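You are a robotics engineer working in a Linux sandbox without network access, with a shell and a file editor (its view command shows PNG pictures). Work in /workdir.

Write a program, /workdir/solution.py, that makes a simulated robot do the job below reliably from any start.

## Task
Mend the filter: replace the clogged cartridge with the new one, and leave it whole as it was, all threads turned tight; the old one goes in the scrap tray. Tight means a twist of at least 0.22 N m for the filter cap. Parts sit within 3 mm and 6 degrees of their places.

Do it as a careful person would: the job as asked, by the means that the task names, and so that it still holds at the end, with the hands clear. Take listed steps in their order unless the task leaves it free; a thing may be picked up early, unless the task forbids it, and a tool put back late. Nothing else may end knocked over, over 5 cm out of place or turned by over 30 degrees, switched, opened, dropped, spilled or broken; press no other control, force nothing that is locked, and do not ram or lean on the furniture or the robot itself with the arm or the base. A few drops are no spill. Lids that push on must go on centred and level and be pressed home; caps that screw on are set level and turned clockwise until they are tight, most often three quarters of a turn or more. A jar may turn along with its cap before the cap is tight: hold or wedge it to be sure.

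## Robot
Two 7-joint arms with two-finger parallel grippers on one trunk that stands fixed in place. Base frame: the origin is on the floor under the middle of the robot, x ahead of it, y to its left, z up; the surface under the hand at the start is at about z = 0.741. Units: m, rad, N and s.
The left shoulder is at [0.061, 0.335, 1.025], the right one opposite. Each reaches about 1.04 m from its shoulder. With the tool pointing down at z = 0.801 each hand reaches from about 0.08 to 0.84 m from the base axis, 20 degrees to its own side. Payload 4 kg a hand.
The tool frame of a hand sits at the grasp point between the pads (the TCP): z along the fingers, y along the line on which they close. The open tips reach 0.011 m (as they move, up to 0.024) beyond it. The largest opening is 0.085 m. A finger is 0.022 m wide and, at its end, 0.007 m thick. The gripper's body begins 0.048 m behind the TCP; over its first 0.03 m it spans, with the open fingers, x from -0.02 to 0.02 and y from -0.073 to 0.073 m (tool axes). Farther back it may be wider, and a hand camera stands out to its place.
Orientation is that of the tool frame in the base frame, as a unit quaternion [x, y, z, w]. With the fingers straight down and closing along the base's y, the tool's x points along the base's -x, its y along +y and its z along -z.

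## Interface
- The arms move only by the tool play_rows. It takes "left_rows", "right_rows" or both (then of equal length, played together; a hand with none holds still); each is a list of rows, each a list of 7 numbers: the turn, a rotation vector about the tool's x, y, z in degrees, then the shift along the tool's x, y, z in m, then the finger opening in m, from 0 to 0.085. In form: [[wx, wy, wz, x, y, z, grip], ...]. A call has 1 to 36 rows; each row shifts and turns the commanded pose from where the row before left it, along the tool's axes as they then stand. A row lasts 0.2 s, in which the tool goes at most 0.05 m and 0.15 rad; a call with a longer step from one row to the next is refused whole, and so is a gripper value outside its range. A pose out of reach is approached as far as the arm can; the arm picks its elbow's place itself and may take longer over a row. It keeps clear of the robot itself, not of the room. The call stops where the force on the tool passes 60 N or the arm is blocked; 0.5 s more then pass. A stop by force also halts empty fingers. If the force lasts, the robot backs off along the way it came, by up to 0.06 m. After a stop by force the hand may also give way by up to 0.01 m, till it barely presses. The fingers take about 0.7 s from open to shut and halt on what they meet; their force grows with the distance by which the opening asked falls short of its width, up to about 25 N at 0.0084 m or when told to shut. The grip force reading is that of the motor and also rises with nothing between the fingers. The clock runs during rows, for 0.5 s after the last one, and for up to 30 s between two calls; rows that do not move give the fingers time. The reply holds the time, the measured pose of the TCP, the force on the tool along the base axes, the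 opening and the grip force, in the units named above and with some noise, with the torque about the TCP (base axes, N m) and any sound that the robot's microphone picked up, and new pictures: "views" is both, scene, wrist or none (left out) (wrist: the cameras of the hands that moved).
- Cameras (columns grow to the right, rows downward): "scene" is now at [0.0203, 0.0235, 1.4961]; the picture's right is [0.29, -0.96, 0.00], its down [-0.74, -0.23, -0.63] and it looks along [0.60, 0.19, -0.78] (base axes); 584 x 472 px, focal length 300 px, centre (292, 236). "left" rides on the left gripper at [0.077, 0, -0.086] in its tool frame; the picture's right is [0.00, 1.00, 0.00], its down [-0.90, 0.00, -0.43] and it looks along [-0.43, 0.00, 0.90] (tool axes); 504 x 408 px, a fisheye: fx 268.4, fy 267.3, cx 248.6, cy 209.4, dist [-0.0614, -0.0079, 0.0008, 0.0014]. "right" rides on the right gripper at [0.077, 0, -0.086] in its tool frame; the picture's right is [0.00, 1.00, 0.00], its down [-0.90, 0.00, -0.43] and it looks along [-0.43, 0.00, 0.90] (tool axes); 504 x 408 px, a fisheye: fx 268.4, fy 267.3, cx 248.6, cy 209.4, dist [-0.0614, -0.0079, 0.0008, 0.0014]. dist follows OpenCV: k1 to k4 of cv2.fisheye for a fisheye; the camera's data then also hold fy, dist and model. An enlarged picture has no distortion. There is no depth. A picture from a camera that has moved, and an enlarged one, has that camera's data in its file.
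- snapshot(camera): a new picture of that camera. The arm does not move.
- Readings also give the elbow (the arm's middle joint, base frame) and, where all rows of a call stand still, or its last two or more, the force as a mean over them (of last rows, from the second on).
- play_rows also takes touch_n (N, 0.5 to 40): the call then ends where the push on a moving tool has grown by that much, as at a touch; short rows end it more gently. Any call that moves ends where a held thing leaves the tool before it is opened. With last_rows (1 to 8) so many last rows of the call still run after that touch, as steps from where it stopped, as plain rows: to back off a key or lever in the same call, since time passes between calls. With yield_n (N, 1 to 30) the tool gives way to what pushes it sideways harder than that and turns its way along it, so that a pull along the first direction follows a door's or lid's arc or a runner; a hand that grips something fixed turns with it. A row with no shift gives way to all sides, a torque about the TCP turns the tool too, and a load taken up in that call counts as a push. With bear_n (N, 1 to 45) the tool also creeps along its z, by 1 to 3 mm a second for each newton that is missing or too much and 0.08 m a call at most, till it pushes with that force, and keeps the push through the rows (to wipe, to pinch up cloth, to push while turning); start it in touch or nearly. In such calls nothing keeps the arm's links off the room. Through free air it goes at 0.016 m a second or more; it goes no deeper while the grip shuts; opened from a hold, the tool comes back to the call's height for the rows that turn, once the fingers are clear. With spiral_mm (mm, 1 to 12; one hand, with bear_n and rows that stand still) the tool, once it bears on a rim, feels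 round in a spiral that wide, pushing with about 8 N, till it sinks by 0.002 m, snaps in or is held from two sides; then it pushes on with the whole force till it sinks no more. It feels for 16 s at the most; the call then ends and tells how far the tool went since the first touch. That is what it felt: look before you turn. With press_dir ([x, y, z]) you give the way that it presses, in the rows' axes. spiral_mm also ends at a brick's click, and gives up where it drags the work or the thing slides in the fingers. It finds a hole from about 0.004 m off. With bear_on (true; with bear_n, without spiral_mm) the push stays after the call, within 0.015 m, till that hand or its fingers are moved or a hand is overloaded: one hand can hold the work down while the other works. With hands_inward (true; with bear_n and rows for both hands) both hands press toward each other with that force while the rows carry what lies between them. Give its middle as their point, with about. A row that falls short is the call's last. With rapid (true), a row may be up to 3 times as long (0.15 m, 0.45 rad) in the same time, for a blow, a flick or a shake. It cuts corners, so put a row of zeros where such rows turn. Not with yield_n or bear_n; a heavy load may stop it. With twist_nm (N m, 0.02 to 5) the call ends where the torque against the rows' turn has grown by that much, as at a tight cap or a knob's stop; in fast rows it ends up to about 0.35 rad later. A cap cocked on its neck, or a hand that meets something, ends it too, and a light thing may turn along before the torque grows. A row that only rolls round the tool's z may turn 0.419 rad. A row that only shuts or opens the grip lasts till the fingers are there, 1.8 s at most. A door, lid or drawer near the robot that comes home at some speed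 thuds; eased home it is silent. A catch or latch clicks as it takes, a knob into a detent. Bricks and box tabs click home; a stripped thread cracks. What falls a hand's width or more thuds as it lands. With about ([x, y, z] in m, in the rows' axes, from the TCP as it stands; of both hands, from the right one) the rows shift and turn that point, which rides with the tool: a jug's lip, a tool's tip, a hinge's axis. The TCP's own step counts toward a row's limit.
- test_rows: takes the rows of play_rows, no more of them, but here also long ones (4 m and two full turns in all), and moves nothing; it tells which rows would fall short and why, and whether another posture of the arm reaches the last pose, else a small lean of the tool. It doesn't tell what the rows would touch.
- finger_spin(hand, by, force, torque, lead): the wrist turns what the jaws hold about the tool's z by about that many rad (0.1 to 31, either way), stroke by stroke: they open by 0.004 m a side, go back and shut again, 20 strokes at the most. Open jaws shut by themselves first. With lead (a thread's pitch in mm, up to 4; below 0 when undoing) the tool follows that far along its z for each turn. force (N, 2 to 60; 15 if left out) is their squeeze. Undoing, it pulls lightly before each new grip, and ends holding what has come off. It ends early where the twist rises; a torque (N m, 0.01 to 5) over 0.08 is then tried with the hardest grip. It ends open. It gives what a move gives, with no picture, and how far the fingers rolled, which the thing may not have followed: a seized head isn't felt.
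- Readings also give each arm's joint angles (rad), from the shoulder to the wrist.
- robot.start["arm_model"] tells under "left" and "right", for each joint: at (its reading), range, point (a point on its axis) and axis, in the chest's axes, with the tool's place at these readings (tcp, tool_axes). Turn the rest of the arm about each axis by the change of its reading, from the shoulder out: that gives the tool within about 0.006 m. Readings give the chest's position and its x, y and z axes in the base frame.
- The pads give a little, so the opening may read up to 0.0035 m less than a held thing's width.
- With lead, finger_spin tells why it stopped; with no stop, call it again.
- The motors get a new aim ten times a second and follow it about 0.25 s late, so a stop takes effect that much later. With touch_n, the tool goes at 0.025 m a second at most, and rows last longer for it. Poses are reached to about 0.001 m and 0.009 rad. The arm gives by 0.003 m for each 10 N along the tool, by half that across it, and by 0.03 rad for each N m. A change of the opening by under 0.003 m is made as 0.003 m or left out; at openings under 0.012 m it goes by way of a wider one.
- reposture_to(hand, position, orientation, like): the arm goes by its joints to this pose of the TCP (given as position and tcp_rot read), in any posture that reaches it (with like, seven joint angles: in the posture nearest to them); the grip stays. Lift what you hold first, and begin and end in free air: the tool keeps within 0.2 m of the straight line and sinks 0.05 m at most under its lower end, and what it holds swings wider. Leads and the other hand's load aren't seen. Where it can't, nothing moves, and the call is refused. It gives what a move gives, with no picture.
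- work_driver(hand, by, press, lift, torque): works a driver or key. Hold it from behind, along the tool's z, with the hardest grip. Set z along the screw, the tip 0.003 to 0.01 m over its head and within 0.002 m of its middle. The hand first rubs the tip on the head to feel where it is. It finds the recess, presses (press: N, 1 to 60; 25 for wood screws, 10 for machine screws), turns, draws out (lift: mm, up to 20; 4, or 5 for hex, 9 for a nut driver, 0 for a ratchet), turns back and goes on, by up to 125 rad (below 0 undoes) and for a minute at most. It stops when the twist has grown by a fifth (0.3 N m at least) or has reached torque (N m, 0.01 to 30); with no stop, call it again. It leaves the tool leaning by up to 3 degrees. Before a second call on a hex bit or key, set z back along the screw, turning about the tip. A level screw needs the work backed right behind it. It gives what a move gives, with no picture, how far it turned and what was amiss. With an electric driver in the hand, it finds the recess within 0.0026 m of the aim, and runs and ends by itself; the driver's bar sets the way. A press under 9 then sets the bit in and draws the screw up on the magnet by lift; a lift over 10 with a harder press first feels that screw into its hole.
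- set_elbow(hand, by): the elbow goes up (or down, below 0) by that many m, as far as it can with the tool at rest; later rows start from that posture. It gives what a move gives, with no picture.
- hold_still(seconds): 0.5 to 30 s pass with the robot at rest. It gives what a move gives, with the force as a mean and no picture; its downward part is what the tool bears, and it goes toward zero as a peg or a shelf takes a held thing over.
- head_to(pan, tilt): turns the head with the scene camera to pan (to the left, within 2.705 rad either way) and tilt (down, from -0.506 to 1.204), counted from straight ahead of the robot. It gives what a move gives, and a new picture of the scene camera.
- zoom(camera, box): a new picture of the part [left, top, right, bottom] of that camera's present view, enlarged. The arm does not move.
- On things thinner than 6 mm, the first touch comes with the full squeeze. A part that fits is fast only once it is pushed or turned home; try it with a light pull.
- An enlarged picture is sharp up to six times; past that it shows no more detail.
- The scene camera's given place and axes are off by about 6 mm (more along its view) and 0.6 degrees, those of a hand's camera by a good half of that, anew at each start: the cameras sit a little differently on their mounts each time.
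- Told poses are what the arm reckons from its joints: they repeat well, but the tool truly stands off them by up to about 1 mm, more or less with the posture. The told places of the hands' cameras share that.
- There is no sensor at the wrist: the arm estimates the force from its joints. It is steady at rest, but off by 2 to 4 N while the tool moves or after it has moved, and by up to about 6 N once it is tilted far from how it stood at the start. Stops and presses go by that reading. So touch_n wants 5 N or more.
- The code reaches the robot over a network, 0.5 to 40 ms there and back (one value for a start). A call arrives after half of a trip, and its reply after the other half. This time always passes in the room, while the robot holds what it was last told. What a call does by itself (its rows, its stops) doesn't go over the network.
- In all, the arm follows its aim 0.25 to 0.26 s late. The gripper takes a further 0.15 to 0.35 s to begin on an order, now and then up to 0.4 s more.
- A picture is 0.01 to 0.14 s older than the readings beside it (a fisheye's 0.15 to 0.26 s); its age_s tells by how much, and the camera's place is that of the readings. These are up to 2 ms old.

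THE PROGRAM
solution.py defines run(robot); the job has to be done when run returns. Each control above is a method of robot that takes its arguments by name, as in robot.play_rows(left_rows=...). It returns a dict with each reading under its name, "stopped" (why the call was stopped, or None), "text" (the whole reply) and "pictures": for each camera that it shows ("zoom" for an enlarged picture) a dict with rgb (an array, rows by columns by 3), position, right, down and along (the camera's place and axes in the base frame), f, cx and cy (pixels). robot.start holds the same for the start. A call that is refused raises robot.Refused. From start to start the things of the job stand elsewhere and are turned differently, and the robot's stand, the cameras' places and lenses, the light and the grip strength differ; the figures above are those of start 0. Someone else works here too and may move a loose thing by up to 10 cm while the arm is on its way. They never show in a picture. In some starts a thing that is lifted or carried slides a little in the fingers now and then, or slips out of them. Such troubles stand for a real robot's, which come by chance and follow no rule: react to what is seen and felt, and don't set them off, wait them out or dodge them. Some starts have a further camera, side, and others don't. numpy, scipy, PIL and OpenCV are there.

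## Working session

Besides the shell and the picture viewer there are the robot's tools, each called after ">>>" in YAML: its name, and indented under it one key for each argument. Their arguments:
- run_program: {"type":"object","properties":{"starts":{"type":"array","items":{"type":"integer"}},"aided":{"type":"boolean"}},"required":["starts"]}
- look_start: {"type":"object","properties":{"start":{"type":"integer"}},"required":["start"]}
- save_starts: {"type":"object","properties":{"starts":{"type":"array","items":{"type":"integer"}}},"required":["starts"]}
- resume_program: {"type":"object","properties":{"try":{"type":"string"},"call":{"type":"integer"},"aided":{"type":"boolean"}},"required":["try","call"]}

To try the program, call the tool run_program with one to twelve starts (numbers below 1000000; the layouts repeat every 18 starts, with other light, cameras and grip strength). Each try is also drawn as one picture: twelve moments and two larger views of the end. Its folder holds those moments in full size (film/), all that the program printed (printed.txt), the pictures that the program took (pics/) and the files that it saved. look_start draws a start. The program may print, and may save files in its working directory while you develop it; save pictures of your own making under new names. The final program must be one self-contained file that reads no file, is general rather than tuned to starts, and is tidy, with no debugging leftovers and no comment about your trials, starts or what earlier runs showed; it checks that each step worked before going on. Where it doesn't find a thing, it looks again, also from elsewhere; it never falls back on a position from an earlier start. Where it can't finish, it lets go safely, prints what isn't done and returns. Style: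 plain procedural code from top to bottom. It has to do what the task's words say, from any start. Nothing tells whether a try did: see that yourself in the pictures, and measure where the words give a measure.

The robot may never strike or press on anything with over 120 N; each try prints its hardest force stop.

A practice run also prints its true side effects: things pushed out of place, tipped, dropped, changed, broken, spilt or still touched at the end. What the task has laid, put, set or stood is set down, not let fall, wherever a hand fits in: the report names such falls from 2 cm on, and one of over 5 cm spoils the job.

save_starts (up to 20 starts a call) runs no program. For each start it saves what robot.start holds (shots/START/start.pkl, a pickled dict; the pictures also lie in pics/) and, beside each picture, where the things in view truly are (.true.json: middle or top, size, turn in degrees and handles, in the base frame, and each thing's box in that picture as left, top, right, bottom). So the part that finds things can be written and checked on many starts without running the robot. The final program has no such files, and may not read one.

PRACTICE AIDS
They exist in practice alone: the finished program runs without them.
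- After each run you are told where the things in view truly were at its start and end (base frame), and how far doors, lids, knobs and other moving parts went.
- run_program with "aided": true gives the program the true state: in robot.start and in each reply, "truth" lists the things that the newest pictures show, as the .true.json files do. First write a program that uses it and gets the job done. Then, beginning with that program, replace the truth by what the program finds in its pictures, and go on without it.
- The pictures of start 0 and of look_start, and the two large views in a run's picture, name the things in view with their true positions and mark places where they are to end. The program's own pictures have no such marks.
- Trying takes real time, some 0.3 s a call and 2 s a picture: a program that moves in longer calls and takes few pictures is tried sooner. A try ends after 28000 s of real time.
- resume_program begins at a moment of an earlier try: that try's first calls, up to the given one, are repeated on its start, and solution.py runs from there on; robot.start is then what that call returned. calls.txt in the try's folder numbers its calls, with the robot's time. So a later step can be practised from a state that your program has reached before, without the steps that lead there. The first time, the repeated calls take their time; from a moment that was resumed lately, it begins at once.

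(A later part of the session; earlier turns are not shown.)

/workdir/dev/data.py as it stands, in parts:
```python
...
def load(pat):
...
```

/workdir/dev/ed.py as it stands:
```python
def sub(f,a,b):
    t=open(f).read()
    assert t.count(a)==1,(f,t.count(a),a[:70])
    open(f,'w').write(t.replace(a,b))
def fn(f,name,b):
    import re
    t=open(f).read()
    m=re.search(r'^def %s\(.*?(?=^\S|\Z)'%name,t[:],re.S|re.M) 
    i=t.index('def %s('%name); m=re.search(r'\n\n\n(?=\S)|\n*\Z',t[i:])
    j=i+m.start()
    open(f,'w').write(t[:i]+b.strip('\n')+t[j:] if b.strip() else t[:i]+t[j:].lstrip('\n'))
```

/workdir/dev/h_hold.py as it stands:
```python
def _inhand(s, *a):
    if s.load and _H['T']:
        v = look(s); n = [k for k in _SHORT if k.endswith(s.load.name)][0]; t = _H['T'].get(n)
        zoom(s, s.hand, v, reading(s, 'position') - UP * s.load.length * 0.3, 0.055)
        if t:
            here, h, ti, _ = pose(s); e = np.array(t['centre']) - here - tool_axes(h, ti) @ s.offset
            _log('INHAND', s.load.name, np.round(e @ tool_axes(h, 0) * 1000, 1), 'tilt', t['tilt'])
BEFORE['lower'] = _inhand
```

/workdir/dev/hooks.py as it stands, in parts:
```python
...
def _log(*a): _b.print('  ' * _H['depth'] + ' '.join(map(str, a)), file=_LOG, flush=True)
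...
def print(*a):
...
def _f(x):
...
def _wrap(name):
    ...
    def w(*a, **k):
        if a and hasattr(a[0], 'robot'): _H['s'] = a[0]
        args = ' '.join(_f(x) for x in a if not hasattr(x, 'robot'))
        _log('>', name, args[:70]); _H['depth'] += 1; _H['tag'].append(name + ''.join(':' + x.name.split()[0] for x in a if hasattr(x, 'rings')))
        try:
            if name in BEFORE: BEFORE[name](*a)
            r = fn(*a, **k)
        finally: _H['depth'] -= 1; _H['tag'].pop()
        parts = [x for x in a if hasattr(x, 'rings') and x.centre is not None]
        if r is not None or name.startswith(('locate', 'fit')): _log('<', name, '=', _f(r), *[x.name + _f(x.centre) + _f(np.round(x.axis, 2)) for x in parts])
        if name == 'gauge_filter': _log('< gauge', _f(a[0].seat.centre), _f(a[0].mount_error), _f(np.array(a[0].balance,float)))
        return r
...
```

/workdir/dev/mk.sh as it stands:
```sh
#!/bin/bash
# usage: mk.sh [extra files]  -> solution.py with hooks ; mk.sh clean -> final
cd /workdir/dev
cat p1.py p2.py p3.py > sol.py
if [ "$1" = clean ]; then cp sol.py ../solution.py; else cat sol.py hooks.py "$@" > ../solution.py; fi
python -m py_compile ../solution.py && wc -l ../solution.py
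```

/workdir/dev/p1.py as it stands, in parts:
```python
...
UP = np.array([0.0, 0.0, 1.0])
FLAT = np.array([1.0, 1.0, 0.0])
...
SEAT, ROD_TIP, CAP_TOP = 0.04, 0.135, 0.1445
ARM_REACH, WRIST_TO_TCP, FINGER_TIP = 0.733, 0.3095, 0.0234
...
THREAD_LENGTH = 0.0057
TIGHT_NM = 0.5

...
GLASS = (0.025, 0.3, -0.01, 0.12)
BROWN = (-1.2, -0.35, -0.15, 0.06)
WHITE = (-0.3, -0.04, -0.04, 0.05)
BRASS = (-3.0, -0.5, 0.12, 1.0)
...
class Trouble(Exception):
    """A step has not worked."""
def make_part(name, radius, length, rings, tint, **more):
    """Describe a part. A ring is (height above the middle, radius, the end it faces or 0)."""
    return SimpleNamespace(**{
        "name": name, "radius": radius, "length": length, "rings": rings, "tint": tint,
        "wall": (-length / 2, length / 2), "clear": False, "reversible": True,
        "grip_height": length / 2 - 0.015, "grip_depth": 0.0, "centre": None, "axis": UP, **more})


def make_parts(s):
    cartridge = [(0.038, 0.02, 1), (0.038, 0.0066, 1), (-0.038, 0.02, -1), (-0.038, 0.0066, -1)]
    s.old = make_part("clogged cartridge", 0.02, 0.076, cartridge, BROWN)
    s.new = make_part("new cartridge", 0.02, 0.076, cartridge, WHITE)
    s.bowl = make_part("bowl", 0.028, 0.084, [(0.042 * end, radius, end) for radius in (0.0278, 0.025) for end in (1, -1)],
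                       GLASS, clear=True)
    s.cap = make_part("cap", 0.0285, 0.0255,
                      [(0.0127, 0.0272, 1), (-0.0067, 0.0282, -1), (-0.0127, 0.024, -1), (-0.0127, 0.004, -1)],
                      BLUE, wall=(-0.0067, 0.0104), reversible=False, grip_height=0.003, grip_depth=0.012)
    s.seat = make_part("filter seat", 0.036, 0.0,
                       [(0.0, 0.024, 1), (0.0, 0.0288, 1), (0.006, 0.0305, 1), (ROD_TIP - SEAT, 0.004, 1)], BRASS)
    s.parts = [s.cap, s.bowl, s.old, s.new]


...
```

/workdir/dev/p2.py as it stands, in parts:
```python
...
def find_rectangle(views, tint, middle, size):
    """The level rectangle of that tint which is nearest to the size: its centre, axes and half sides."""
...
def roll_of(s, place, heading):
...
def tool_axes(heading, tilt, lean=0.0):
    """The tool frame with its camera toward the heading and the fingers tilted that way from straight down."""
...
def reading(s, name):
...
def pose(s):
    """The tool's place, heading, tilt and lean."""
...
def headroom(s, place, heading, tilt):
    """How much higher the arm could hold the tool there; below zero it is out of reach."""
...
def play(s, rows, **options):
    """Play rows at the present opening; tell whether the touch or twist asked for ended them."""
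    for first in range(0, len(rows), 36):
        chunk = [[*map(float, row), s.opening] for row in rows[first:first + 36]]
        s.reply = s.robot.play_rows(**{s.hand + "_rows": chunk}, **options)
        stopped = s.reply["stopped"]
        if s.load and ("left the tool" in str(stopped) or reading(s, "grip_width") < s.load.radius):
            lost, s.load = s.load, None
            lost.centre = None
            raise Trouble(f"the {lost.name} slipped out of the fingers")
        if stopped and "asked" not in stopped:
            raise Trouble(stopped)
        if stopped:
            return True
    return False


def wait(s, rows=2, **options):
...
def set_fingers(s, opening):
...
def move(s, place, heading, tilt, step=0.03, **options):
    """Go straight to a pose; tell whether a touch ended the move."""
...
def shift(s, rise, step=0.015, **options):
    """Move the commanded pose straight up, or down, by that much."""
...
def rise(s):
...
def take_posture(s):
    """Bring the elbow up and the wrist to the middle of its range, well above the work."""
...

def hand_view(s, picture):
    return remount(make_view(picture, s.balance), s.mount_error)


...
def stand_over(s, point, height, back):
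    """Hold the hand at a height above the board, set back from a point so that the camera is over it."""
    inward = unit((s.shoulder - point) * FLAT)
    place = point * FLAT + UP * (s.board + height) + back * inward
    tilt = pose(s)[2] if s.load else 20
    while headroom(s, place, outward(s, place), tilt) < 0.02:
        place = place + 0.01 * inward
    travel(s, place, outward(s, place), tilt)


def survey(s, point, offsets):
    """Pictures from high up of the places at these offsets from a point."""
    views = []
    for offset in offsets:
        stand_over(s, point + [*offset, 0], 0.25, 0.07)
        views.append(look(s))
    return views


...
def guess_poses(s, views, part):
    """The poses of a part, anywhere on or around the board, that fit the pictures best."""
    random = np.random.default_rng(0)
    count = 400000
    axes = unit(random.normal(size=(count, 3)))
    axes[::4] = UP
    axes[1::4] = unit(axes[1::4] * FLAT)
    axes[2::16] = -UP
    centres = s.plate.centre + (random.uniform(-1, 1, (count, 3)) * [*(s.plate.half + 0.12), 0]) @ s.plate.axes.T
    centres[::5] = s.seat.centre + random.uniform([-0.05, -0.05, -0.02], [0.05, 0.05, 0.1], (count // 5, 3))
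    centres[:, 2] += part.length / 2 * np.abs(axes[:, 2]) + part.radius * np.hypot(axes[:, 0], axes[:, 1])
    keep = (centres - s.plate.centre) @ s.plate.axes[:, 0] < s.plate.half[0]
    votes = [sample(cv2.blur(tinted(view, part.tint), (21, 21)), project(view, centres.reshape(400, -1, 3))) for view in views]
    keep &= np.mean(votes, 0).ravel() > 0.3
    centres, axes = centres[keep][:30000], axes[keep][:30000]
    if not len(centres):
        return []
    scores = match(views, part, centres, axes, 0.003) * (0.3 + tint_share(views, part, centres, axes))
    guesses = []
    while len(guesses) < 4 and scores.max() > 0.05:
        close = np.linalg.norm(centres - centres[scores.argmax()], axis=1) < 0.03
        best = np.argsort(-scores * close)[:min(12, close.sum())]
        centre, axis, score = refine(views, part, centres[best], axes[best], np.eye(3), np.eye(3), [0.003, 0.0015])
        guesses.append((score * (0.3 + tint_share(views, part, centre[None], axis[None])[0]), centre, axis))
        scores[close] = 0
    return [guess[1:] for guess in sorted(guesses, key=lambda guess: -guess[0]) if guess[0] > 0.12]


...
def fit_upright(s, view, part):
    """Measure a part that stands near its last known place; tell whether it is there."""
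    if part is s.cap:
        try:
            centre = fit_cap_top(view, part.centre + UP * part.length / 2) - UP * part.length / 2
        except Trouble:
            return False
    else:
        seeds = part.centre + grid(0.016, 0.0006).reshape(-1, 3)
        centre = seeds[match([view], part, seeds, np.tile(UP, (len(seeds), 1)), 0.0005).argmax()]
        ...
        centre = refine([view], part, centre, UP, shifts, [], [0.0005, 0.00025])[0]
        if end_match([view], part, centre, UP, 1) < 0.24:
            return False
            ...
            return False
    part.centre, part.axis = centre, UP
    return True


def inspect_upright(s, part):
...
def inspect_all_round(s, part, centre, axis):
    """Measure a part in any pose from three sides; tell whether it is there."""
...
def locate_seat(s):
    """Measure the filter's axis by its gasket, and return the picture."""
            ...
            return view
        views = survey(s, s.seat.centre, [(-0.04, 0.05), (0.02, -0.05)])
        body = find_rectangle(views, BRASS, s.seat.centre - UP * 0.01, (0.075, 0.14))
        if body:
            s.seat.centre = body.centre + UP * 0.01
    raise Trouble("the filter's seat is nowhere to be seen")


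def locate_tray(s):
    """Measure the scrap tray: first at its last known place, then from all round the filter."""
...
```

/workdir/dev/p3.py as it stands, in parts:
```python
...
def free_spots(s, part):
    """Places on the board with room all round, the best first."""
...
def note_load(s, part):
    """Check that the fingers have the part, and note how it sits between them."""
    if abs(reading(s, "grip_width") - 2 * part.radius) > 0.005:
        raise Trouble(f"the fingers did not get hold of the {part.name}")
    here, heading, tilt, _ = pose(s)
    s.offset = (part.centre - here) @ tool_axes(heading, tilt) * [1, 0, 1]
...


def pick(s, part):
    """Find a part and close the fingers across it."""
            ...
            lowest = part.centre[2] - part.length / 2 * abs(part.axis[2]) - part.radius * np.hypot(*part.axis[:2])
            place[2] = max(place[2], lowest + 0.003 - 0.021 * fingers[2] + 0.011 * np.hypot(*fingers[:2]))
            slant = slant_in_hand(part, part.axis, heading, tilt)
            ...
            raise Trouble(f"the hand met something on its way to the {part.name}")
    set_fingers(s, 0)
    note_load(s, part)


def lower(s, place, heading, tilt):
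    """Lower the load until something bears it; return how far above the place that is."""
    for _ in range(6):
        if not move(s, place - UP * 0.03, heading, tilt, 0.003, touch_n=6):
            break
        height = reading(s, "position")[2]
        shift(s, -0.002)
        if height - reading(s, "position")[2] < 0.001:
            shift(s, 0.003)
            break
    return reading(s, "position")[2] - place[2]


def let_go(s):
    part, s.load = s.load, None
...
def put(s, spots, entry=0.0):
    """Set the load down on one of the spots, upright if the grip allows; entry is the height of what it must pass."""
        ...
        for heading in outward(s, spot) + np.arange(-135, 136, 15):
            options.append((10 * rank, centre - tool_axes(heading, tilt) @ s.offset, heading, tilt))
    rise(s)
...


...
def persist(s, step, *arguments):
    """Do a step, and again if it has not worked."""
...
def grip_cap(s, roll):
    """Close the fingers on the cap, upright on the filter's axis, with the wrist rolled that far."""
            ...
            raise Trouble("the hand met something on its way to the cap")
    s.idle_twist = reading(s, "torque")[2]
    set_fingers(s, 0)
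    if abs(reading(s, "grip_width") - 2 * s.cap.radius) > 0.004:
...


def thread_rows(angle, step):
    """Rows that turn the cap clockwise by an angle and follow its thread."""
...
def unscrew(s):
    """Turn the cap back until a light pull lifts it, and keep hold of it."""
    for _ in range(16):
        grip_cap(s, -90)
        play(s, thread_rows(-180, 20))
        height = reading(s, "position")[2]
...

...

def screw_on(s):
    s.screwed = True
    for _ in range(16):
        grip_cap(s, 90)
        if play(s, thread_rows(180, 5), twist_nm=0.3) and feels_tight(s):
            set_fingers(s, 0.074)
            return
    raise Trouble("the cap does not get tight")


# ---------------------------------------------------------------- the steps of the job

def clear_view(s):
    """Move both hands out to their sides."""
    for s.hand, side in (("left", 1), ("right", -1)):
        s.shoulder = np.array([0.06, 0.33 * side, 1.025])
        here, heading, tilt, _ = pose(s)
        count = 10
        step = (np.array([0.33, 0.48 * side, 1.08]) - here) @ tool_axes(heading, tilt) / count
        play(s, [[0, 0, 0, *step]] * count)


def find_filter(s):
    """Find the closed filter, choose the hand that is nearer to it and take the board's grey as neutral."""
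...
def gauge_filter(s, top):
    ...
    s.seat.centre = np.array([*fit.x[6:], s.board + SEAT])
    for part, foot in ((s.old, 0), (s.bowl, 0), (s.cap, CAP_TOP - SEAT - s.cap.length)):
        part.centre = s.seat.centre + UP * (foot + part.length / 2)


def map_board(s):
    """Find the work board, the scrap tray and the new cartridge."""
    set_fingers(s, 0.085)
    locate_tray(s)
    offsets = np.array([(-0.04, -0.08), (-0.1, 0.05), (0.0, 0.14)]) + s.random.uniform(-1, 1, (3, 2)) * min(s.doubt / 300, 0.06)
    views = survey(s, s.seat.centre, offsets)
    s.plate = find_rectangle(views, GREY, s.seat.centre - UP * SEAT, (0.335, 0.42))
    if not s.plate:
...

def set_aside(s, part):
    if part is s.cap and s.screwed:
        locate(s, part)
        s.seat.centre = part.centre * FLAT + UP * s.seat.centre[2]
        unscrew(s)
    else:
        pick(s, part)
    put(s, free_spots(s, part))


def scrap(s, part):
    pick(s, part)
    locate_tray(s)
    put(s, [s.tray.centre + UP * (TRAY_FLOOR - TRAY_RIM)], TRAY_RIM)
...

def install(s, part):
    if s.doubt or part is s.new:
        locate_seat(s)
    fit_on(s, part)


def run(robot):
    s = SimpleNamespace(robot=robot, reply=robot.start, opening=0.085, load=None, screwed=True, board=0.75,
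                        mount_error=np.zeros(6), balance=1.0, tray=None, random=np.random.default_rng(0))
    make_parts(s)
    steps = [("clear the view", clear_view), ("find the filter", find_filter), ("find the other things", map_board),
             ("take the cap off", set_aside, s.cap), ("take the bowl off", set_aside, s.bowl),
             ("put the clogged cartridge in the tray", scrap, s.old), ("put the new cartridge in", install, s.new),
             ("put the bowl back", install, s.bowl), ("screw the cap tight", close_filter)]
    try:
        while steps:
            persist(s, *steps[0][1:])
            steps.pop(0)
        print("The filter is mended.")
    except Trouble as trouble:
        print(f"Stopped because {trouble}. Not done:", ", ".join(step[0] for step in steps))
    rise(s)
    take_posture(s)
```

```bash
cd /workdir/dev && python - <<'EOF'
from ed import *
sub('p2.py','UP, 1) < 0.24','UP, 1) < 0.27')
sub('p1.py','BROWN = (-1.2, -0.35, -0.15, 0.06)','BROWN = (-1.5, -0.3, -0.2, 0.09)')
sub('p1.py','(0.006, 0.0305, 1), (ROD_TIP - SEAT, 0.004, 1)], BRASS)','(0.006, 0.0305, 1)] + 4 * [(ROD_TIP - SEAT, 0.004, 1)], BRASS)')
EOF
./mk.sh h_hold.py; python t8.py | grep "seat  \|clogged"
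```

```text
1035 ../solution.py
bowl_on_z filter seat          7 mean [0.25 0.21 0.   0.4  0.   1.  ] sd [0.26 0.74 0.  ] min [0.33 0.  ] max [0.46 0.  ]
old_on_z clogged cartridge     7 mean [ 0.19 -0.09 -0.29  0.42  1.    1.  ] sd [0.4  0.2  0.59] min [0.39 1.  ] max [0.46 1.  ]
old_on_z filter seat           7 mean [0.18 0.06 0.   0.48 0.   1.  ] sd [0.34 0.41 0.  ] min [0.4 0. ] max [0.53 0.  ]
seat_z filter seat             6 mean [0.2  0.09 0.   0.62 0.   1.  ] sd [0.25 0.42 0.  ] min [0.55 0.  ] max [0.66 0.  ]
seat_z clogged cartridge NEG   6 mean [12.97 -8.32 -1.01  0.39  0.    0.  ] sd [1.16 1.46 3.47] min [0.29 0.  ] max [0.45 0.  ]
new_on_z filter seat           6 mean [0.3  0.01 0.   0.45 0.   1.  ] sd [0.34 0.35 0.  ] min [0.37 0.  ] max [0.48 0.  ]
bowl_on2_z filter seat         6 mean [0.2  0.02 0.   0.38 0.   1.  ] sd [0.23 0.49 0.  ] min [0.3 0. ] max [0.42 0.  ]
```

>>> run_program:
  starts: [10,11]
  aided: true

```text
start 10: the program ran to its end; ended at 472 s after 279 calls; force stops 0; side effects: none; picture: runs/012_start10/film.png
truly, at the start (base frame, m): new cartridge middle [0.511, 0.247, 0.794], turned -76.0 degrees; filter bowl middle [0.469, 0.068, 0.838], turned -86.0 degrees; filter cap middle [0.469, 0.068, 0.887], turned -86.0 degrees; clogged cartridge middle [0.469, 0.068, 0.834], turned -86.0 degrees; scrap tray top [0.471, -0.09, 0.76], turned -86.0 degrees; green coupling middle [0.504, 0.389, 0.764], turned -120.0 degrees; orange coupling middle [0.598, 0.396, 0.764], turned -116.0 degrees; blue coupling middle [0.547, 0.453, 0.764], turned -88.0 degrees; scrap tray middle [0.471, -0.09, 0.771], turned -86.0 degrees; filter body middle [0.469, 0.068, 0.823], turned -86.0 degrees; pink coupling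 middle [0.64, 0.46, 0.764], turned -88.0 degrees; filter leaflet middle [0.697, 0.085, 0.888], turned -86.0 degrees; filter work board middle [0.529, 0.073, 0.751], turned -86.0 degrees
truly, at the end (base frame, m): new cartridge middle [0.468, 0.066, 0.834], turned -99.0 degrees; filter bowl middle [0.469, 0.066, 0.838], turned -89.0 degrees; filter cap middle [0.469, 0.066, 0.887], turned 158.0 degrees; clogged cartridge middle [0.469, -0.089, 0.798], turned -97.0 degrees; scrap tray top [0.471, -0.09, 0.76], turned -86.0 degrees; filter body middle [0.469, 0.066, 0.823], turned -86.0 degrees; filter work board middle [0.529, 0.073, 0.751], turned -86.0 degrees; filter leaflet middle [0.697, 0.085, 0.888], turned -86.0 degrees; scrap tray middle [0.471, -0.09, 0.771], turned -86.0 degrees; green coupling middle [0.504, 0.389, 0.764], turned -120.0 degrees
[278] The filter is mended.
calls 279 time 471.9 hand left cpu 5

start 11: the program ran to its end; ended at 494 s after 282 calls; force stops 0; side effects: none; picture: runs/012_start11/film.png
truly, at the start (base frame, m): new cartridge middle [0.401, 0.164, 0.79], turned 159.0 degrees; filter bowl middle [0.496, 0.0, 0.834], turned -91.0 degrees; filter cap middle [0.496, 0.0, 0.884], turned -91.0 degrees; clogged cartridge middle [0.496, 0.0, 0.83], turned -91.0 degrees; scrap tray top [0.482, -0.158, 0.756], turned -91.0 degrees; scrap tray middle [0.482, -0.158, 0.767], turned -91.0 degrees; filter body middle [0.496, 0.0, 0.82], turned -91.0 degrees; green coupling middle [0.563, 0.316, 0.76], turned -126.0 degrees; filter leaflet middle [0.725, -0.006, 0.885], turned -91.0 degrees; filter work board middle [0.556, -0.002, 0.748], turned -91.0 degrees; blue coupling middle [0.611, 0.375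, 0.76], turned -94.0 degrees; orange coupling middle [0.657, 0.314, 0.76], turned -122.0 degrees
truly, at the end (base frame, m): new cartridge middle [0.496, -0.001, 0.83], turned 148.0 degrees; filter bowl middle [0.496, 0.001, 0.834], turned -93.0 degrees; filter cap middle [0.496, 0.0, 0.884], turned -27.0 degrees; clogged cartridge middle [0.484, -0.159, 0.794], turned -103.0 degrees; scrap tray top [0.482, -0.158, 0.756], turned -91.0 degrees; filter body middle [0.496, 0.0, 0.82], turned -92.0 degrees; filter work board middle [0.556, -0.001, 0.748], turned -91.0 degrees; scrap tray middle [0.482, -0.158, 0.767], turned -91.0 degrees; filter leaflet middle [0.725, -0.006, 0.885], turned -91.0 degrees; green coupling middle [0.563, 0.316, 0.76], turned -126.0 degrees
[281] The filter is mended.
calls 282 time 493.7 hand left cpu 5
```

```bash
cd /workdir && grep -h "INHAND\|>>" runs/012*/log.txt | sed 's/^ *//' | cut -c1-150 | tr '\n' ';'; echo; sed -n '/> screw_on/,/< feels/p' runs/012_start10/log.txt | sed 's/^ *//' | cut -c1-100 | awk 'NR<9 || NR>44'; cat > dev/h_probe.py <<'EOF'
def _probe(s):
    grip_cap(s, 0); out = []
    for d in [1] * 4 + [-1] * 24:
        play(s, thread_rows(d, 1) + [[0] * 6] * 2); tz = [reading(s, 'torque')[2]]
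        for k in range(3): wait(s, **({'views': 'wrist'} if k == 2 and len(out) % 2 == 0 else {})); tz.append(reading(s, 'torque')[2])
        out.append('%.1f:%.2f(%s/%s)' % (roll_of(s, *pose(s)[:2]), np.mean(tz), _H['T'].get('filter cap', {}).get('yaw'), _H['T'].get('filter body', {}).get('yaw')))
    _log('PROBE idle', s.idle_twist, *out); set_fingers(s, 0.08)
_cf = close_filter
def close_filter(s): _cf(s); _probe(s)
EOF
dev/mk.sh h_probe.py
```

```text
INHAND cap [ 0.1 -0.3  1.9] tilt 0;INHAND bowl [ 0.1 -0.1  0.4] tilt 0;INHAND clogged cartridge [ 0.6 -0.4 -0.1] tilt 0;INHAND new cartridge [ 0.4 -0.7  0.6] tilt 0;INHAND bowl [ 0.7 -0.5  0.8] tilt 1;INHAND cap [ 0.7 -0.1  1.1] tilt 0;INHAND cap [-0.2  0.2  0.8] tilt 0;INHAND bowl [-0.4 -0.4  0.6] tilt 0;INHAND clogged cartridge [1.2 0.5 0.6] tilt 0;INHAND new cartridge [ 0.7  0.  -0.9] tilt 0;INHAND bowl [-0.1 -0.7 -0.2] tilt 0;INHAND cap [ 0.3 -0.4  8.8] tilt 1;
> screw_on 
#223 t323.7 [0.4668, 0.0673, 0.9358] F [-0.6, -1.6, 0.6] Tz 0.08 w 0.074  
#224 t327.0 [0.4683, 0.0662, 0.9356] F [-1.5, -1.5, 0.3] Tz 0.03 w 0.074  
#225 t327.7 [0.4683, 0.0659, 0.9271] F [-1.6, -1.3, 0.8] Tz 0.19 w 0.074  
#226 t329.2 [0.4684, 0.0672, 0.9029] F [-1.4, -1.4, -0.3] Tz 0.11 w 0.074  
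#227 t331.2 [0.4684, 0.066, 0.9032] F [1.4, -1.7, -0.7] Tz 0.14 w 0.0576  
#228 t338.9 [0.4685, 0.0661, 0.9025] F [-0.3, -0.9, 1.5] Tz -0.04 w 0.0576  
#229 t340.2 [0.4684, 0.0664, 0.9022] F [-0.3, -0.3, 0.3] Tz 0.02 w 0.074  
#266 t451.9 [0.469, 0.0666, 0.903] F [-0.5, -1.6, -0.4] Tz 0.05 w 0.074  
#267 t453.8 [0.4693, 0.0665, 0.9027] F [2.7, -1.5, -0.4] Tz -0.09 w 0.0576  
#268 t454.7 [0.4692, 0.0662, 0.9026] F [0.5, -0.4, 1.0] Tz -0.09 w 0.0576 STOP 
> feels_tight 
#269 t455.8 [0.4692, 0.0662, 0.9026] F [0.7, -0.8, 1.6] Tz 0.33 w 0.0576  
#270 t456.9 [0.4692, 0.0662, 0.9026] F [0.3, -0.9, 2.7] Tz 0.35 w 0.0576  
#271 t458.0 [0.4692, 0.0662, 0.9026] F [0.7, -0.3, 1.6] Tz 0.34 w 0.0576  
#272 t459.1 [0.4695, 0.0665, 0.9026] F [1.0, -0.1, 1.0] Tz 0.69 w 0.0576  
#273 t460.2 [0.4696, 0.0666, 0.9027] F [0.3, -0.3, 0.8] Tz 0.58 w 0.0576  
< feels_tight = True
1036 ../solution.py
```

>>> run_program:
  starts: [14]
  aided: true

```text
start 14: the program ran to its end; ended at 598 s after 390 calls; force stops 0; side effects: none; picture: runs/013_start14/film.png
truly, at the start (base frame, m): new cartridge middle [0.522, 0.35, 0.792], turned 80.0 degrees; filter bowl middle [0.495, 0.14, 0.836], turned -85.0 degrees; filter cap middle [0.495, 0.14, 0.886], turned -85.0 degrees; clogged cartridge middle [0.495, 0.14, 0.832], turned -85.0 degrees; scrap tray top [0.498, -0.019, 0.758], turned -85.0 degrees; scrap tray middle [0.498, -0.019, 0.769], turned -85.0 degrees; filter body middle [0.495, 0.14, 0.822], turned -85.0 degrees; green coupling middle [0.528, 0.461, 0.762], turned -120.0 degrees; filter work board middle [0.555, 0.145, 0.75], turned -85.0 degrees
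truly, at the end (base frame, m): new cartridge middle [0.496, 0.139, 0.832], turned 53.0 degrees; filter bowl middle [0.496, 0.14, 0.836], turned -83.0 degrees; filter cap middle [0.495, 0.139, 0.886], turned 10.0 degrees; clogged cartridge middle [0.499, -0.018, 0.796], turned -103.0 degrees; scrap tray top [0.498, -0.018, 0.758], turned -85.0 degrees; filter body middle [0.495, 0.139, 0.822], turned -84.0 degrees; filter work board middle [0.555, 0.145, 0.75], turned -85.0 degrees; filter leaflet middle [0.723, 0.158, 0.887], turned -85.0 degrees; scrap tray middle [0.498, -0.018, 0.769], turned -85.0 degrees; green coupling middle [0.528, 0.461, 0.762], turned -120.0 degrees
[388] The filter is mended.
calls 390 time 598.1 hand left cpu 6
```

```bash
cd /workdir && sed -n '/> feels_tight/,/< feels/p' runs/013*/log.txt | sed 's/^ *//' | cut -c1-100; grep -h TRUE runs/013*/log.txt | tail -12 | head -3; grep -h PROBE runs/013*/log.txt
```

```text
> feels_tight 
#263 t469.5 [0.4953, 0.1392, 0.9025] F [0.7, -0.7, 0.2] Tz 0.37 w 0.0571  
#264 t470.6 [0.4953, 0.1392, 0.9025] F [0.4, -0.7, -0.3] Tz 0.72 w 0.0571  
#265 t471.7 [0.4957, 0.1397, 0.9023] F [2.4, 0.0, -0.5] Tz 0.6 w 0.0577  
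< feels_tight = True
     TRUE body[0.495, 0.14, 0.822] t0 y-85 tray[0.498, -0.019, 0.769] t0 y-85
         TRUE bowl[0.495, 0.139, 0.836] t0 y-85 cap[0.377, 0.211, 0.767] t0 y19 old[0.495, 0.139, 0.832] t0 y-85 body[0.495, 0.139, 0.822] t0 y-85 tray[0.498, -0.018, 0.769] t0 y-85
         TRUE bowl[0.376, 0.101, 0.796] t0 y-97
PROBE idle 0.14 -0.3:0.52(2.0/-85.0) -1.0:0.80(2.0/-85.0) -2.0:0.74(2.0/-85.0) -3.1:0.71(2.0/-85.0) -3.1:0.23(2.0/-86.0) -2.9:-0.37(2.0/-86.0) -1.9:-0.30(2.0/-85.0) -0.9:-0.40(2.0/-85.0) 0.1:-0.44(2.0/-85.0) 1.3:-0.46(2.0/-85.0) 2.1:-0.36(3.0/-85.0) 3.2:-0.38(3.0/-85.0) 4.2:-0.46(3.0/-85.0) 5.4:-0.35(3.0/-85.0) 6.4:-0.35(3.0/-85.0) 7.2:-0.40(3.0/-85.0) 8.1:-0.37(3.0/-85.0) 9.3:-0.25(3.0/-85.0) 10.3:-0.21(4.0/-85.0) 11.5:-0.19(4.0/-85.0) 12.4:-0.39(4.0/-85.0) 13.1:-0.52(4.0/-85.0) 14.3:-0.44(5.0/-84.0) 15.4:-0.13(5.0/-84.0) 16.4:-0.23(7.0/-84.0) 17.8:-0.06(7.0/-84.0) 18.7:0.04(9.0/-84.0) 19.6:-0.03(9.0/-84.0)
```

```bash
cd /workdir && sed -n '/> close_filter/,/> screw_on/p' runs/012_start10/log.txt | sed 's/^ *//' | cut -c1-130; python - <<'EOF'
import re,glob,numpy as np
for f in sorted(glob.glob('/workdir/runs/01[0-3]*/log.txt')):
    t=open(f).read()
    if '> screw_on' not in t: continue
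    t=t[t.index('> screw_on'):t.index('> feels_tight')]
    v=np.array([[float(a),float(b)] for a,b in re.findall(r'Tz (\S+) w (\S+)',t)])
    print(f[14:26],'open',v[v[:,1]>0.07,0].mean().round(3),v[v[:,1]>0.07,0].std().round(3),'shut',v[v[:,1]<0.07,0].mean().round(3),v[v[:,1]<0.07,0].std().round(3))
EOF
```

```text
> close_filter 
> fit_on cap 0.0847
> pick cap
> locate cap
#202 t298.8 [0.3505, 0.133, 0.9363] F [-1.8, -1.6, 0.0] Tz 0.01 w 0.0852  
#203 t300.5 [0.352, 0.1327, 0.8326] F [-2.3, -0.3, 0.3] Tz 0.03 w 0.0852  
#204 t301.4 [0.3522, 0.1325, 0.8332] F [-2.1, -0.2, 0.2] Tz 0.05 w 0.0852  
> fit_upright . cap
> fit_cap_top . [0.3515, 0.1326, 0.7833]
< fit_cap_top = [0.3517, 0.1324, 0.7822]
< fit_upright = True cap[0.3517, 0.1324, 0.7694][0.0, 0.0, 1.0]
< locate = None cap[0.3517, 0.1324, 0.7694][0.0, 0.0, 1.0]
> choose cap ((25,[0.3455, 0.1294, 0.7832],-154.1,-35),(22.5,[0.3463, 0.1298, 0
< choose = ([0.3492, 0.1342, 0.7839],-34.11,15) cap[0.3517, 0.1324, 0.7694][0.0, 0.0, 1.0]
#207 t303.5 [0.3529, 0.1324, 0.9362] F [-1.5, -0.3, -1.1] Tz 0.12 w 0.0772  
#208 t304.2 [0.3486, 0.1342, 0.9362] F [-0.7, -0.5, -0.6] Tz 0.02 w 0.0772  
#209 t305.7 [0.3494, 0.1344, 0.8386] F [-1.3, 0.2, 0.0] Tz -0.01 w 0.0772  
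#210 t308.4 [0.3497, 0.133, 0.7842] F [-0.5, -0.9, 0.6] Tz -0.02 w 0.0772  
#211 t310.2 [0.3495, 0.1332, 0.7842] F [-0.3, -1.2, 1.1] Tz 0.08 w 0.0576  
> put ([0.4683, 0.0661, 0.8806]) 0.0103
#212 t312.9 [0.3492, 0.1344, 0.9383] F [-1.0, 0.2, -1.8] Tz -0.06 w 0.0576  
> choose cap ((0,[0.4706, 0.0666, 0.9081],-167.9,15.27),(0,[0.4704, 0.0671, 0.9
< choose = ([0.4664, 0.0673, 0.9081],-32.87,15.27) cap[0.3517, 0.1324, 0.7694][0.0, 0.0, 1.0]
#214 t314.8 [0.4666, 0.0663, 0.9379] F [-0.5, -0.2, -1.5] Tz 0.09 w 0.0576  
#215 t315.5 [0.4665, 0.0675, 0.9368] F [-1.2, -0.1, -1.1] Tz 0.03 w 0.0576  
> lower [0.4664, 0.0673, 0.9081] -32.87 15.27
TRUE cap[0.469, 0.066, 0.921] t0 y170
#216 t316.4 [0.4664, 0.0675, 0.9369] F [-1.2, -0.2, -1.3] Tz 0.03 w 0.0576  
INHAND cap [ 0.7 -0.1  1.1] tilt 0
#218 t319.2 [0.4666, 0.0675, 0.9086] F [-1.4, -0.2, 0.3] Tz 0.07 w 0.0576 STOP 
#219 t319.9 [0.4666, 0.0676, 0.9086] F [-2.2, 0.5, 3.9] Tz 0.06 w 0.0576  
#220 t320.6 [0.4666, 0.0675, 0.9086] F [-0.8, -0.5, -2.1] Tz 0.06 w 0.0576  
< lower = 0.0004505
#221 t321.9 [0.4668, 0.0675, 0.9101] F [-1.2, -0.4, -1.1] Tz 0.08 w 0.0768  
#222 t322.8 [0.4668, 0.0674, 0.936] F [-1.0, -0.5, 0.1] Tz 0.06 w 0.0768  
< fit_on = None cap[0.4685, 0.0663, 0.8938][0.0, 0.0, 1.0]
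> screw_on 
010_start1/l open -0.046 0.071 shut -0.073 0.107
012_start10/ open 0.045 0.08 shut 0.084 0.1
012_start11/ open 0.023 0.061 shut 0.014 0.122
013_start14/ open 0.039 0.061 shut 0.02 0.147
```

```bash
cd /workdir && sed -n '/> close_filter/,/> screw_on/p' runs/012_start11/log.txt | sed 's/^ *//' | cut -c1-130 | grep -v "^>" | sed -n '4,26p'
```

```text
< fit_cap_top = [0.3774, 0.0409, 0.779]
< fit_upright = True cap[0.3774, 0.0409, 0.7663][0.0, 0.0, 1.0]
< locate = None cap[0.3774, 0.0409, 0.7663][0.0, 0.0, 1.0]
< choose = ([0.3751, 0.043, 0.7808],-42.33,15) cap[0.3774, 0.0409, 0.7663][0.0, 0.0, 1.0]
#213 t320.4 [0.3765, 0.0406, 0.9334] F [0.2, -0.6, 0.5] Tz -0.08 w 0.077  
#214 t321.2 [0.3746, 0.0432, 0.9328] F [0.4, -0.8, 1.2] Tz 0.0 w 0.077  
#215 t322.7 [0.3755, 0.043, 0.8361] F [0.0, -0.9, 0.9] Tz 0.21 w 0.077  
#216 t325.7 [0.3753, 0.0426, 0.7809] F [0.1, -0.6, 1.6] Tz 0.05 w 0.077  
#217 t327.5 [0.3757, 0.0422, 0.7808] F [-0.2, -0.8, 1.0] Tz 0.05 w 0.0576  
#218 t330.2 [0.3757, 0.0425, 0.9356] F [0.4, -0.4, -0.4] Tz -0.12 w 0.058  
< choose = ([0.4938, 0.0012, 0.9051],-37.16,15.14) cap[0.3774, 0.0409, 0.7663][0.0, 0.0, 1.0]
#220 t332.2 [0.4941, 0.0013, 0.9344] F [0.0, -1.0, 0.7] Tz 0.02 w 0.058  
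#221 t333.0 [0.4938, 0.0012, 0.9343] F [1.1, -1.1, 0.0] Tz -0.03 w 0.058  
TRUE cap[0.496, 0.0, 0.911] t1 y-14
#222 t333.9 [0.4938, 0.0011, 0.9343] F [1.1, -1.0, 0.0] Tz -0.02 w 0.058  
INHAND cap [ 0.3 -0.4  8.8] tilt 1
#224 t336.4 [0.4932, 0.0014, 0.9131] F [0.7, -0.3, 1.6] Tz 0.02 w 0.058 STOP 
#225 t337.1 [0.4932, 0.0013, 0.9131] F [-0.9, 1.8, 5.6] Tz 0.01 w 0.058  
#226 t337.9 [0.4932, 0.0013, 0.9131] F [0.4, 1.9, -0.5] Tz 0.0 w 0.058  
< lower = 0.008044
#227 t339.2 [0.4931, 0.0004, 0.9138] F [-0.3, -0.6, 0.4] Tz -0.01 w 0.0778  
#228 t340.1 [0.493, 0.0014, 0.933] F [-0.4, -0.5, -0.1] Tz -0.1 w 0.0778  
< fit_on = None cap[0.4949, -0.0, 0.8986][0.0, 0.0, 1.0]
```

```bash
cd /workdir/dev && python - <<'EOF'
from ed import *
sub('p1.py','"grip_depth": 0.0, "centre"','"grip_depth": 0.0, "foot": 0.0, "centre"')
sub('p1.py','grip_height=0.003, grip_depth=0.012)','''grip_height=0.003, grip_depth=0.009,
                      foot=CAP_TOP + THREAD_LENGTH - SEAT - 0.0255)''')
sub('p1.py','TIGHT_NM = 0.5','TIGHT_NM = 0.45')
sub('p2.py','''            lost.centre = None
''','''            lost.centre, lost.axis = on_filter(s, lost), UP
''')
sub('p2.py','''def hand_view(''','''def on_filter(s, part):
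    """Where the middle of a part is when it has been set on the filter."""
    return s.seat.centre + UP * (part.foot + part.length / 2)


def hand_view(''')
sub('p2.py','''    keep &= np.mean(votes, 0).ravel() > 0.3
''','''    keep &= (np.mean(votes, 0).ravel() > 0.3) | (part.clear & (np.arange(count) % 25 == 0))
''')
fn('p2.py','locate','''
def follow_filter(s, views):
    """Notice if the filter's body has been pushed elsewhere."""
    body = find_rectangle(views, BRASS, s.seat.centre - UP * 0.01, (0.08, 0.14))
    if body and np.linalg.norm((body.centre - s.seat.centre) * FLAT) > 0.014:
        s.seat.centre = body.centre + UP * 0.01


def locate(s, part):
    """Measure where a part is: first at its last known place, then all over the board."""
    if part.centre is not None and part.axis is UP and inspect_upright(s, part):
        return
    if part.centre is not None and part.axis is not UP and inspect_all_round(s, part, part.centre, part.axis):
        return
    part.centre = None
    for offsets in ([(0.0, 0.11), (-0.12, 0.0), (0.0, -0.11)], [(-0.12, -0.2), (0.07, 0.0), (-0.12, 0.2)]):
        views = survey(s, s.seat.centre, offsets)
        follow_filter(s, views)
        if any(inspect_all_round(s, part, *guess) for guess in guess_poses(s, views, part)):
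            return
    raise Trouble(f"the {part.name} is nowhere to be seen")
''')
sub('p2.py','''        views = survey(s, s.seat.centre, [(-0.04, 0.05), (0.02, -0.05)])
        body = find_rectangle(views, BRASS, s.seat.centre - UP * 0.01, (0.075, 0.14))
        if body:
            s.seat.centre = body.centre + UP * 0.01
''','''        follow_filter(s, survey(s, s.seat.centre, [(-0.04, 0.05), (0.02, -0.05)]))
''')
sub('p2.py','''    tilt = pose(s)[2] if s.load else 20
''','''    tilt, s.opening = (pose(s)[2], 0.0) if s.load else (20, 0.085)
''')
sub('p2.py','''        stand_over(s, point + [*offset, 0], 0.25, 0.07)''','''        stray = s.random.uniform(-1, 1, 3) * min(s.doubt * 0.001, 0.04)
        stand_over(s, point + [*offset, 0] + stray, 0.25, 0.07)''')
sub('p3.py','''    offsets = np.array([(-0.04, -0.08), (-0.1, 0.05), (0.0, 0.14)]) + s.random.uniform(-1, 1, (3, 2)) * min(s.doubt / 300, 0.06)
    views = survey(s, s.seat.centre, offsets)
''','''    views = survey(s, s.seat.centre, [(-0.04, -0.08), (-0.1, 0.05), (0.0, 0.14)])
''')
sub('p3.py','''    set_fingers(s, 0.085)
    locate_tray(s)
''','''    locate_tray(s)
''')
sub('p3.py','''> 0.005:
        raise Trouble(f"the fingers did not get hold of the {part.name}")''','''> 0.005:
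        part.centre = None
        raise Trouble(f"the fingers did not get hold of the {part.name}")''')
sub('p3.py','lowest + 0.003 -','lowest + 0.002 -')
sub('p3.py','''            options.append((10 * rank, centre - tool_axes(heading, tilt) @ s.offset, heading, tilt))''','''            crosswise = 0 if upright else abs(tool_axes(heading, 0)[:, 0] @ s.tray.axes[:, s.tray.half.argmin()])
            options.append((10 * rank + 20 * crosswise, centre - tool_axes(heading, tilt) @ s.offset, heading, tilt))''')
sub('p3.py','''    s.idle_twist = reading(s, "torque")[2]
''','')
fn('p3.py','feels_tight','''
def twist(s, count=3):
    """The torque about the upright at rest, as a mean of a few readings."""
    total = 0.0
    for _ in range(count):
        wait(s, 1)
        total += reading(s, "torque")[2]
    return total / count


def feels_tight(s, idle):
    """Turn on in small steps; tell whether the twist gets to tight, or stays near it as the pads slip."""
    twists = []
    for _ in range(10):
        play(s, thread_rows(2, 2))
        twists.append(twist(s) - idle)
        if twists[-1] > TIGHT_NM:
            return True
    return np.mean(twists[-4:]) > 0.75 * TIGHT_NM
''')
fn('p3.py','screw_on','''
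def screw_on(s):
    idle = twist(s, 6)
    for _ in range(16):
        grip_cap(s, 90)
        s.screwed = True
        if play(s, thread_rows(180, 5), twist_nm=0.3) and feels_tight(s, idle):
            set_fingers(s, 0.074)
            return
    raise Trouble("the cap does not get tight")


def touch_cap(s, top):
    """Feel the height of the cap's top with the shut fingers."""
    heading = pose(s)[1]
    move(s, top + UP * min(0.033, headroom(s, top, heading, 0)), heading, 0)
    set_fingers(s, 0)
    height = lower(s, top + UP * FINGER_TIP, heading, 0)
    shift(s, 0.008)
    if abs(height) > 0.02:
        raise Trouble("the fingers did not find the cap")
    return top[2] + height
''')
sub('p3.py','''    set_fingers(s, 0)
    if not move(s, top + UP * (FINGER_TIP - 0.02), heading - 90, 0, 0.0015, touch_n=6):
        raise Trouble("the fingers did not touch the cap")
    level = reading(s, "position")[2] - FINGER_TIP
    shift(s, 0.008)
''','''    level = touch_cap(s, top)
''')
fn('p3.py','lower','''
def lower(s, place, heading, tilt):
    """Lower the hand until something bears it; return how far above the place that is."""
    for _ in range(6):
        if not move(s, place - UP * 0.03, heading, tilt, 0.003, touch_n=6):
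            break
        touched = reading(s, "position")[2]
        shift(s, -0.002)
        pressed = reading(s, "position")[2]
        if touched - pressed < 0.001:
            shift(s, 0.0025)
            return pressed - place[2]
    return reading(s, "position")[2] - place[2]
''')
sub('p3.py','''    for part, foot in ((s.old, 0), (s.bowl, 0), (s.cap, CAP_TOP - SEAT - s.cap.length)):
        part.centre = s.seat.centre + UP * (foot + part.length / 2)
''','''    for part in (s.old, s.bowl, s.cap):
        part.centre = on_filter(s, part)
''')
fn('p3.py','set_aside','''
def set_aside(s, part):
    """Stand a part on a free spot of the board."""
    for _ in range(4):
        if part is s.cap and s.screwed:
            unscrew(s)
        else:
            pick(s, part)
        put(s, free_spots(s, part))
        if part.axis is UP:
            return
    raise Trouble(f"the {part.name} does not stand upright")
''')
sub('p3.py','''keep hold of it."""
''','''keep hold of it."""
    locate(s, s.cap)
    s.seat.centre = s.cap.centre * FLAT + UP * (s.board + SEAT)
''')
fn('p3.py','fit_on','''
def install(s, part):
    """Lower a part over the filter's rod and see that it sits home."""
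    if s.doubt or part is s.new:
        locate_seat(s)
    for _ in range(4):
        pick(s, part)
        if part.axis is UP and 5 < s.slant < 30:
            break
        put(s, free_spots(s, part))
    else:
        raise Trouble(f"the {part.name} does not stand upright")
    put(s, [s.seat.centre + UP * part.foot], ROD_TIP - SEAT - part.foot)
    part.centre = on_filter(s, part)
    if not (inspect_upright(s, part) if part is s.cap else fit_upright(s, locate_seat(s), part)):
        raise Trouble(f"the {part.name} is not on the filter")
    if (np.abs(part.centre - on_filter(s, part)) > [0.0025, 0.0025, 0.004]).any():
        raise Trouble(f"the {part.name} does not sit home")
''')
t=open('p3.py').read(); i=t.rindex('def install('); j=t.index('def run(')
open('p3.py','w').write(t[:i]+t[j:])
fn('p3.py','close_filter','''
def close_filter(s):
    if s.screwed:
        set_aside(s, s.cap)
    install(s, s.cap)
    screw_on(s)
    top = s.seat.centre + UP * (CAP_TOP - SEAT)
    if abs(touch_cap(s, top) - top[2]) > 0.0015:
        raise Trouble("the cap is tight but not home")


def stand_clear(s):
    """Set down whatever is still held where the hand is, and take the hand away."""
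    if s.load:
        here, heading, tilt, _ = pose(s)
        lower(s, here * FLAT + UP * (s.board + 0.04), heading, tilt)
        let_go(s)
    set_fingers(s, 0.08)
    rise(s)
    take_posture(s)
''')
sub('p3.py','''step[0] for step in steps))
    rise(s)
    take_posture(s)''','''step[0] for step in steps))
    try:
        persist(s, stand_clear)
    except Trouble as trouble:
        print(f"The hand is not clear because {trouble}.")''')
sub('hooks.py',' fit_cap_top',' touch_cap twist')
sub('hooks.py',"name.startswith(('locate', 'fit'))","name.startswith(('locate', 'fit', 'put'))")
EOF
cat > h_drop.py <<'EOF'
_R = np.random.default_rng(); _DONE = set(); _PLAN = {}
_play = play
def play(s, rows, **options):
    key = (s.load.name, _H['tag'][0]) if s.load else None
    if key and key not in _DONE and 'touch_n' not in options:
        if key not in _PLAN: _PLAN[key] = _R.uniform(0.01, 0.3) if _R.random() < DROP_P and (not DROP_ONLY or any(k in key[0] for k in DROP_ONLY)) else 9
        rows = list(rows); run_ = np.cumsum([np.linalg.norm(r[3:]) for r in rows])
        if run_[-1] > _PLAN[key]:
            k = int(np.searchsorted(run_, _PLAN[key])); _DONE.add(key); w = 2 * s.load.radius + 0.004
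            full = [[*map(float, r), 0.0 if i < k - 1 else w] for i, r in enumerate(rows[:k + 1])] + [[0] * 6 + [w]] * 6 + [[0] * 7] * 2
            s.reply = s.robot.play_rows(**{s.hand + '_rows': full[:36]})
            _log('DROP', key, _f(reading(s, 'position') - s.seat.centre + UP * SEAT))
            return _play(s, [[0] * 6] + rows[k + 1:] * int(reading(s, 'grip_width') > 0.03), **options)
        _PLAN[key] -= run_[-1]
    return _play(s, rows, **options)
DROP_P = 0.8; DROP_ONLY = []
EOF
./mk.sh h_hold.py h_drop.py
```

```text
1093 ../solution.py
```

>>> run_program:
  starts: [20,23]
  aided: true

```text
start 20: the program ran to its end; ended at 666 s after 447 calls; force stops 0; side effects: none; picture: runs/014_start20/film.png
truly, at the start (base frame, m): new cartridge middle [0.416, 0.283, 0.785], turned 57.0 degrees; filter bowl middle [0.495, 0.106, 0.829], turned -80.0 degrees; filter cap middle [0.495, 0.106, 0.879], turned -80.0 degrees; clogged cartridge middle [0.495, 0.106, 0.825], turned -80.0 degrees; scrap tray top [0.511, -0.052, 0.751], turned -80.0 degrees; green coupling middle [0.499, 0.429, 0.755], turned -115.0 degrees; filter body middle [0.495, 0.106, 0.814], turned -80.0 degrees; filter leaflet middle [0.72, 0.144, 0.88], turned -80.0 degrees; orange coupling middle [0.592, 0.444, 0.755], turned -111.0 degrees; filter work board middle [0.554, 0.116, 0.742], turned -80.0 degrees; scrap tray middle [0.511, -0.052, 0.762], turned -80.0 degrees; blue coupling middle [0.536, 0.496, 0.755], turned -83.0 degrees; pink coupling middle [0.628, 0.511, 0.755], turned -83.0 degrees
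truly, at the end (base frame, m): new cartridge middle [0.495, 0.105, 0.825], turned 72.0 degrees; filter bowl middle [0.494, 0.106, 0.829], turned -86.0 degrees; filter cap middle [0.494, 0.105, 0.879], turned 164.0 degrees; clogged cartridge middle [0.512, -0.052, 0.789], turned -89.0 degrees; scrap tray top [0.511, -0.052, 0.751], turned -80.0 degrees; filter body middle [0.494, 0.105, 0.814], turned -81.0 degrees; filter work board middle [0.554, 0.116, 0.742], turned -80.0 degrees; filter leaflet middle [0.72, 0.144, 0.88], turned -80.0 degrees; scrap tray middle [0.511, -0.052, 0.762], turned -80.0 degrees; green coupling middle [0.499, 0.429, 0.755], turned -115.0 degrees
[111] the bowl slipped out of the fingers
[147] the clogged cartridge slipped out of the fingers
[198] the new cartridge slipped out of the fingers
[444] The filter is mended.
calls 447 time 665.6 hand left cpu 13

start 23: the program ran to its end; ended at 672 s after 416 calls; force stops 0; side effects: none; picture: runs/014_start23/film.png
truly, at the start (base frame, m): new cartridge middle [0.51, 0.076, 0.782], turned -150.0 degrees; filter bowl middle [0.514, -0.112, 0.826], turned -96.0 degrees; filter cap middle [0.514, -0.112, 0.876], turned -96.0 degrees; clogged cartridge middle [0.514, -0.112, 0.822], turned -96.0 degrees; scrap tray top [0.487, -0.268, 0.748], turned -96.0 degrees; green coupling middle [0.605, 0.197, 0.752], turned -131.0 degrees; filter body middle [0.514, -0.112, 0.812], turned -96.0 degrees; orange coupling middle [0.699, 0.187, 0.752], turned -126.0 degrees; filter leaflet middle [0.741, -0.136, 0.877], turned -96.0 degrees; filter work board middle [0.573, -0.119, 0.74], turned -96.0 degrees; blue coupling middle [0.658, 0.252, 0.752], turned -98.0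 degrees; scrap tray middle [0.487, -0.268, 0.759], turned -96.0 degrees; pink coupling middle [0.752, 0.242, 0.752], turned -98.0 degrees; inlet block middle [0.867, 0.208, 0.783], turned -96.0 degrees
truly, at the end (base frame, m): new cartridge middle [0.513, -0.112, 0.822], turned 158.0 degrees; filter bowl middle [0.513, -0.113, 0.826], turned 67.0 degrees; filter cap middle [0.513, -0.113, 0.876], turned 177.0 degrees; clogged cartridge middle [0.489, -0.267, 0.786], turned -124.0 degrees; scrap tray top [0.487, -0.268, 0.748], turned -96.0 degrees; filter body middle [0.513, -0.113, 0.812], turned -97.0 degrees; scrap tray middle [0.487, -0.268, 0.759], turned -96.0 degrees; filter work board middle [0.573, -0.119, 0.74], turned -96.0 degrees; filter leaflet middle [0.741, -0.136, 0.877], turned -96.0 degrees
[113] the bowl slipped out of the fingers
[164] the clogged cartridge slipped out of the fingers
[212] the new cartridge slipped out of the fingers
[413] The filter is mended.
calls 416 time 672.0 hand right cpu 16
```

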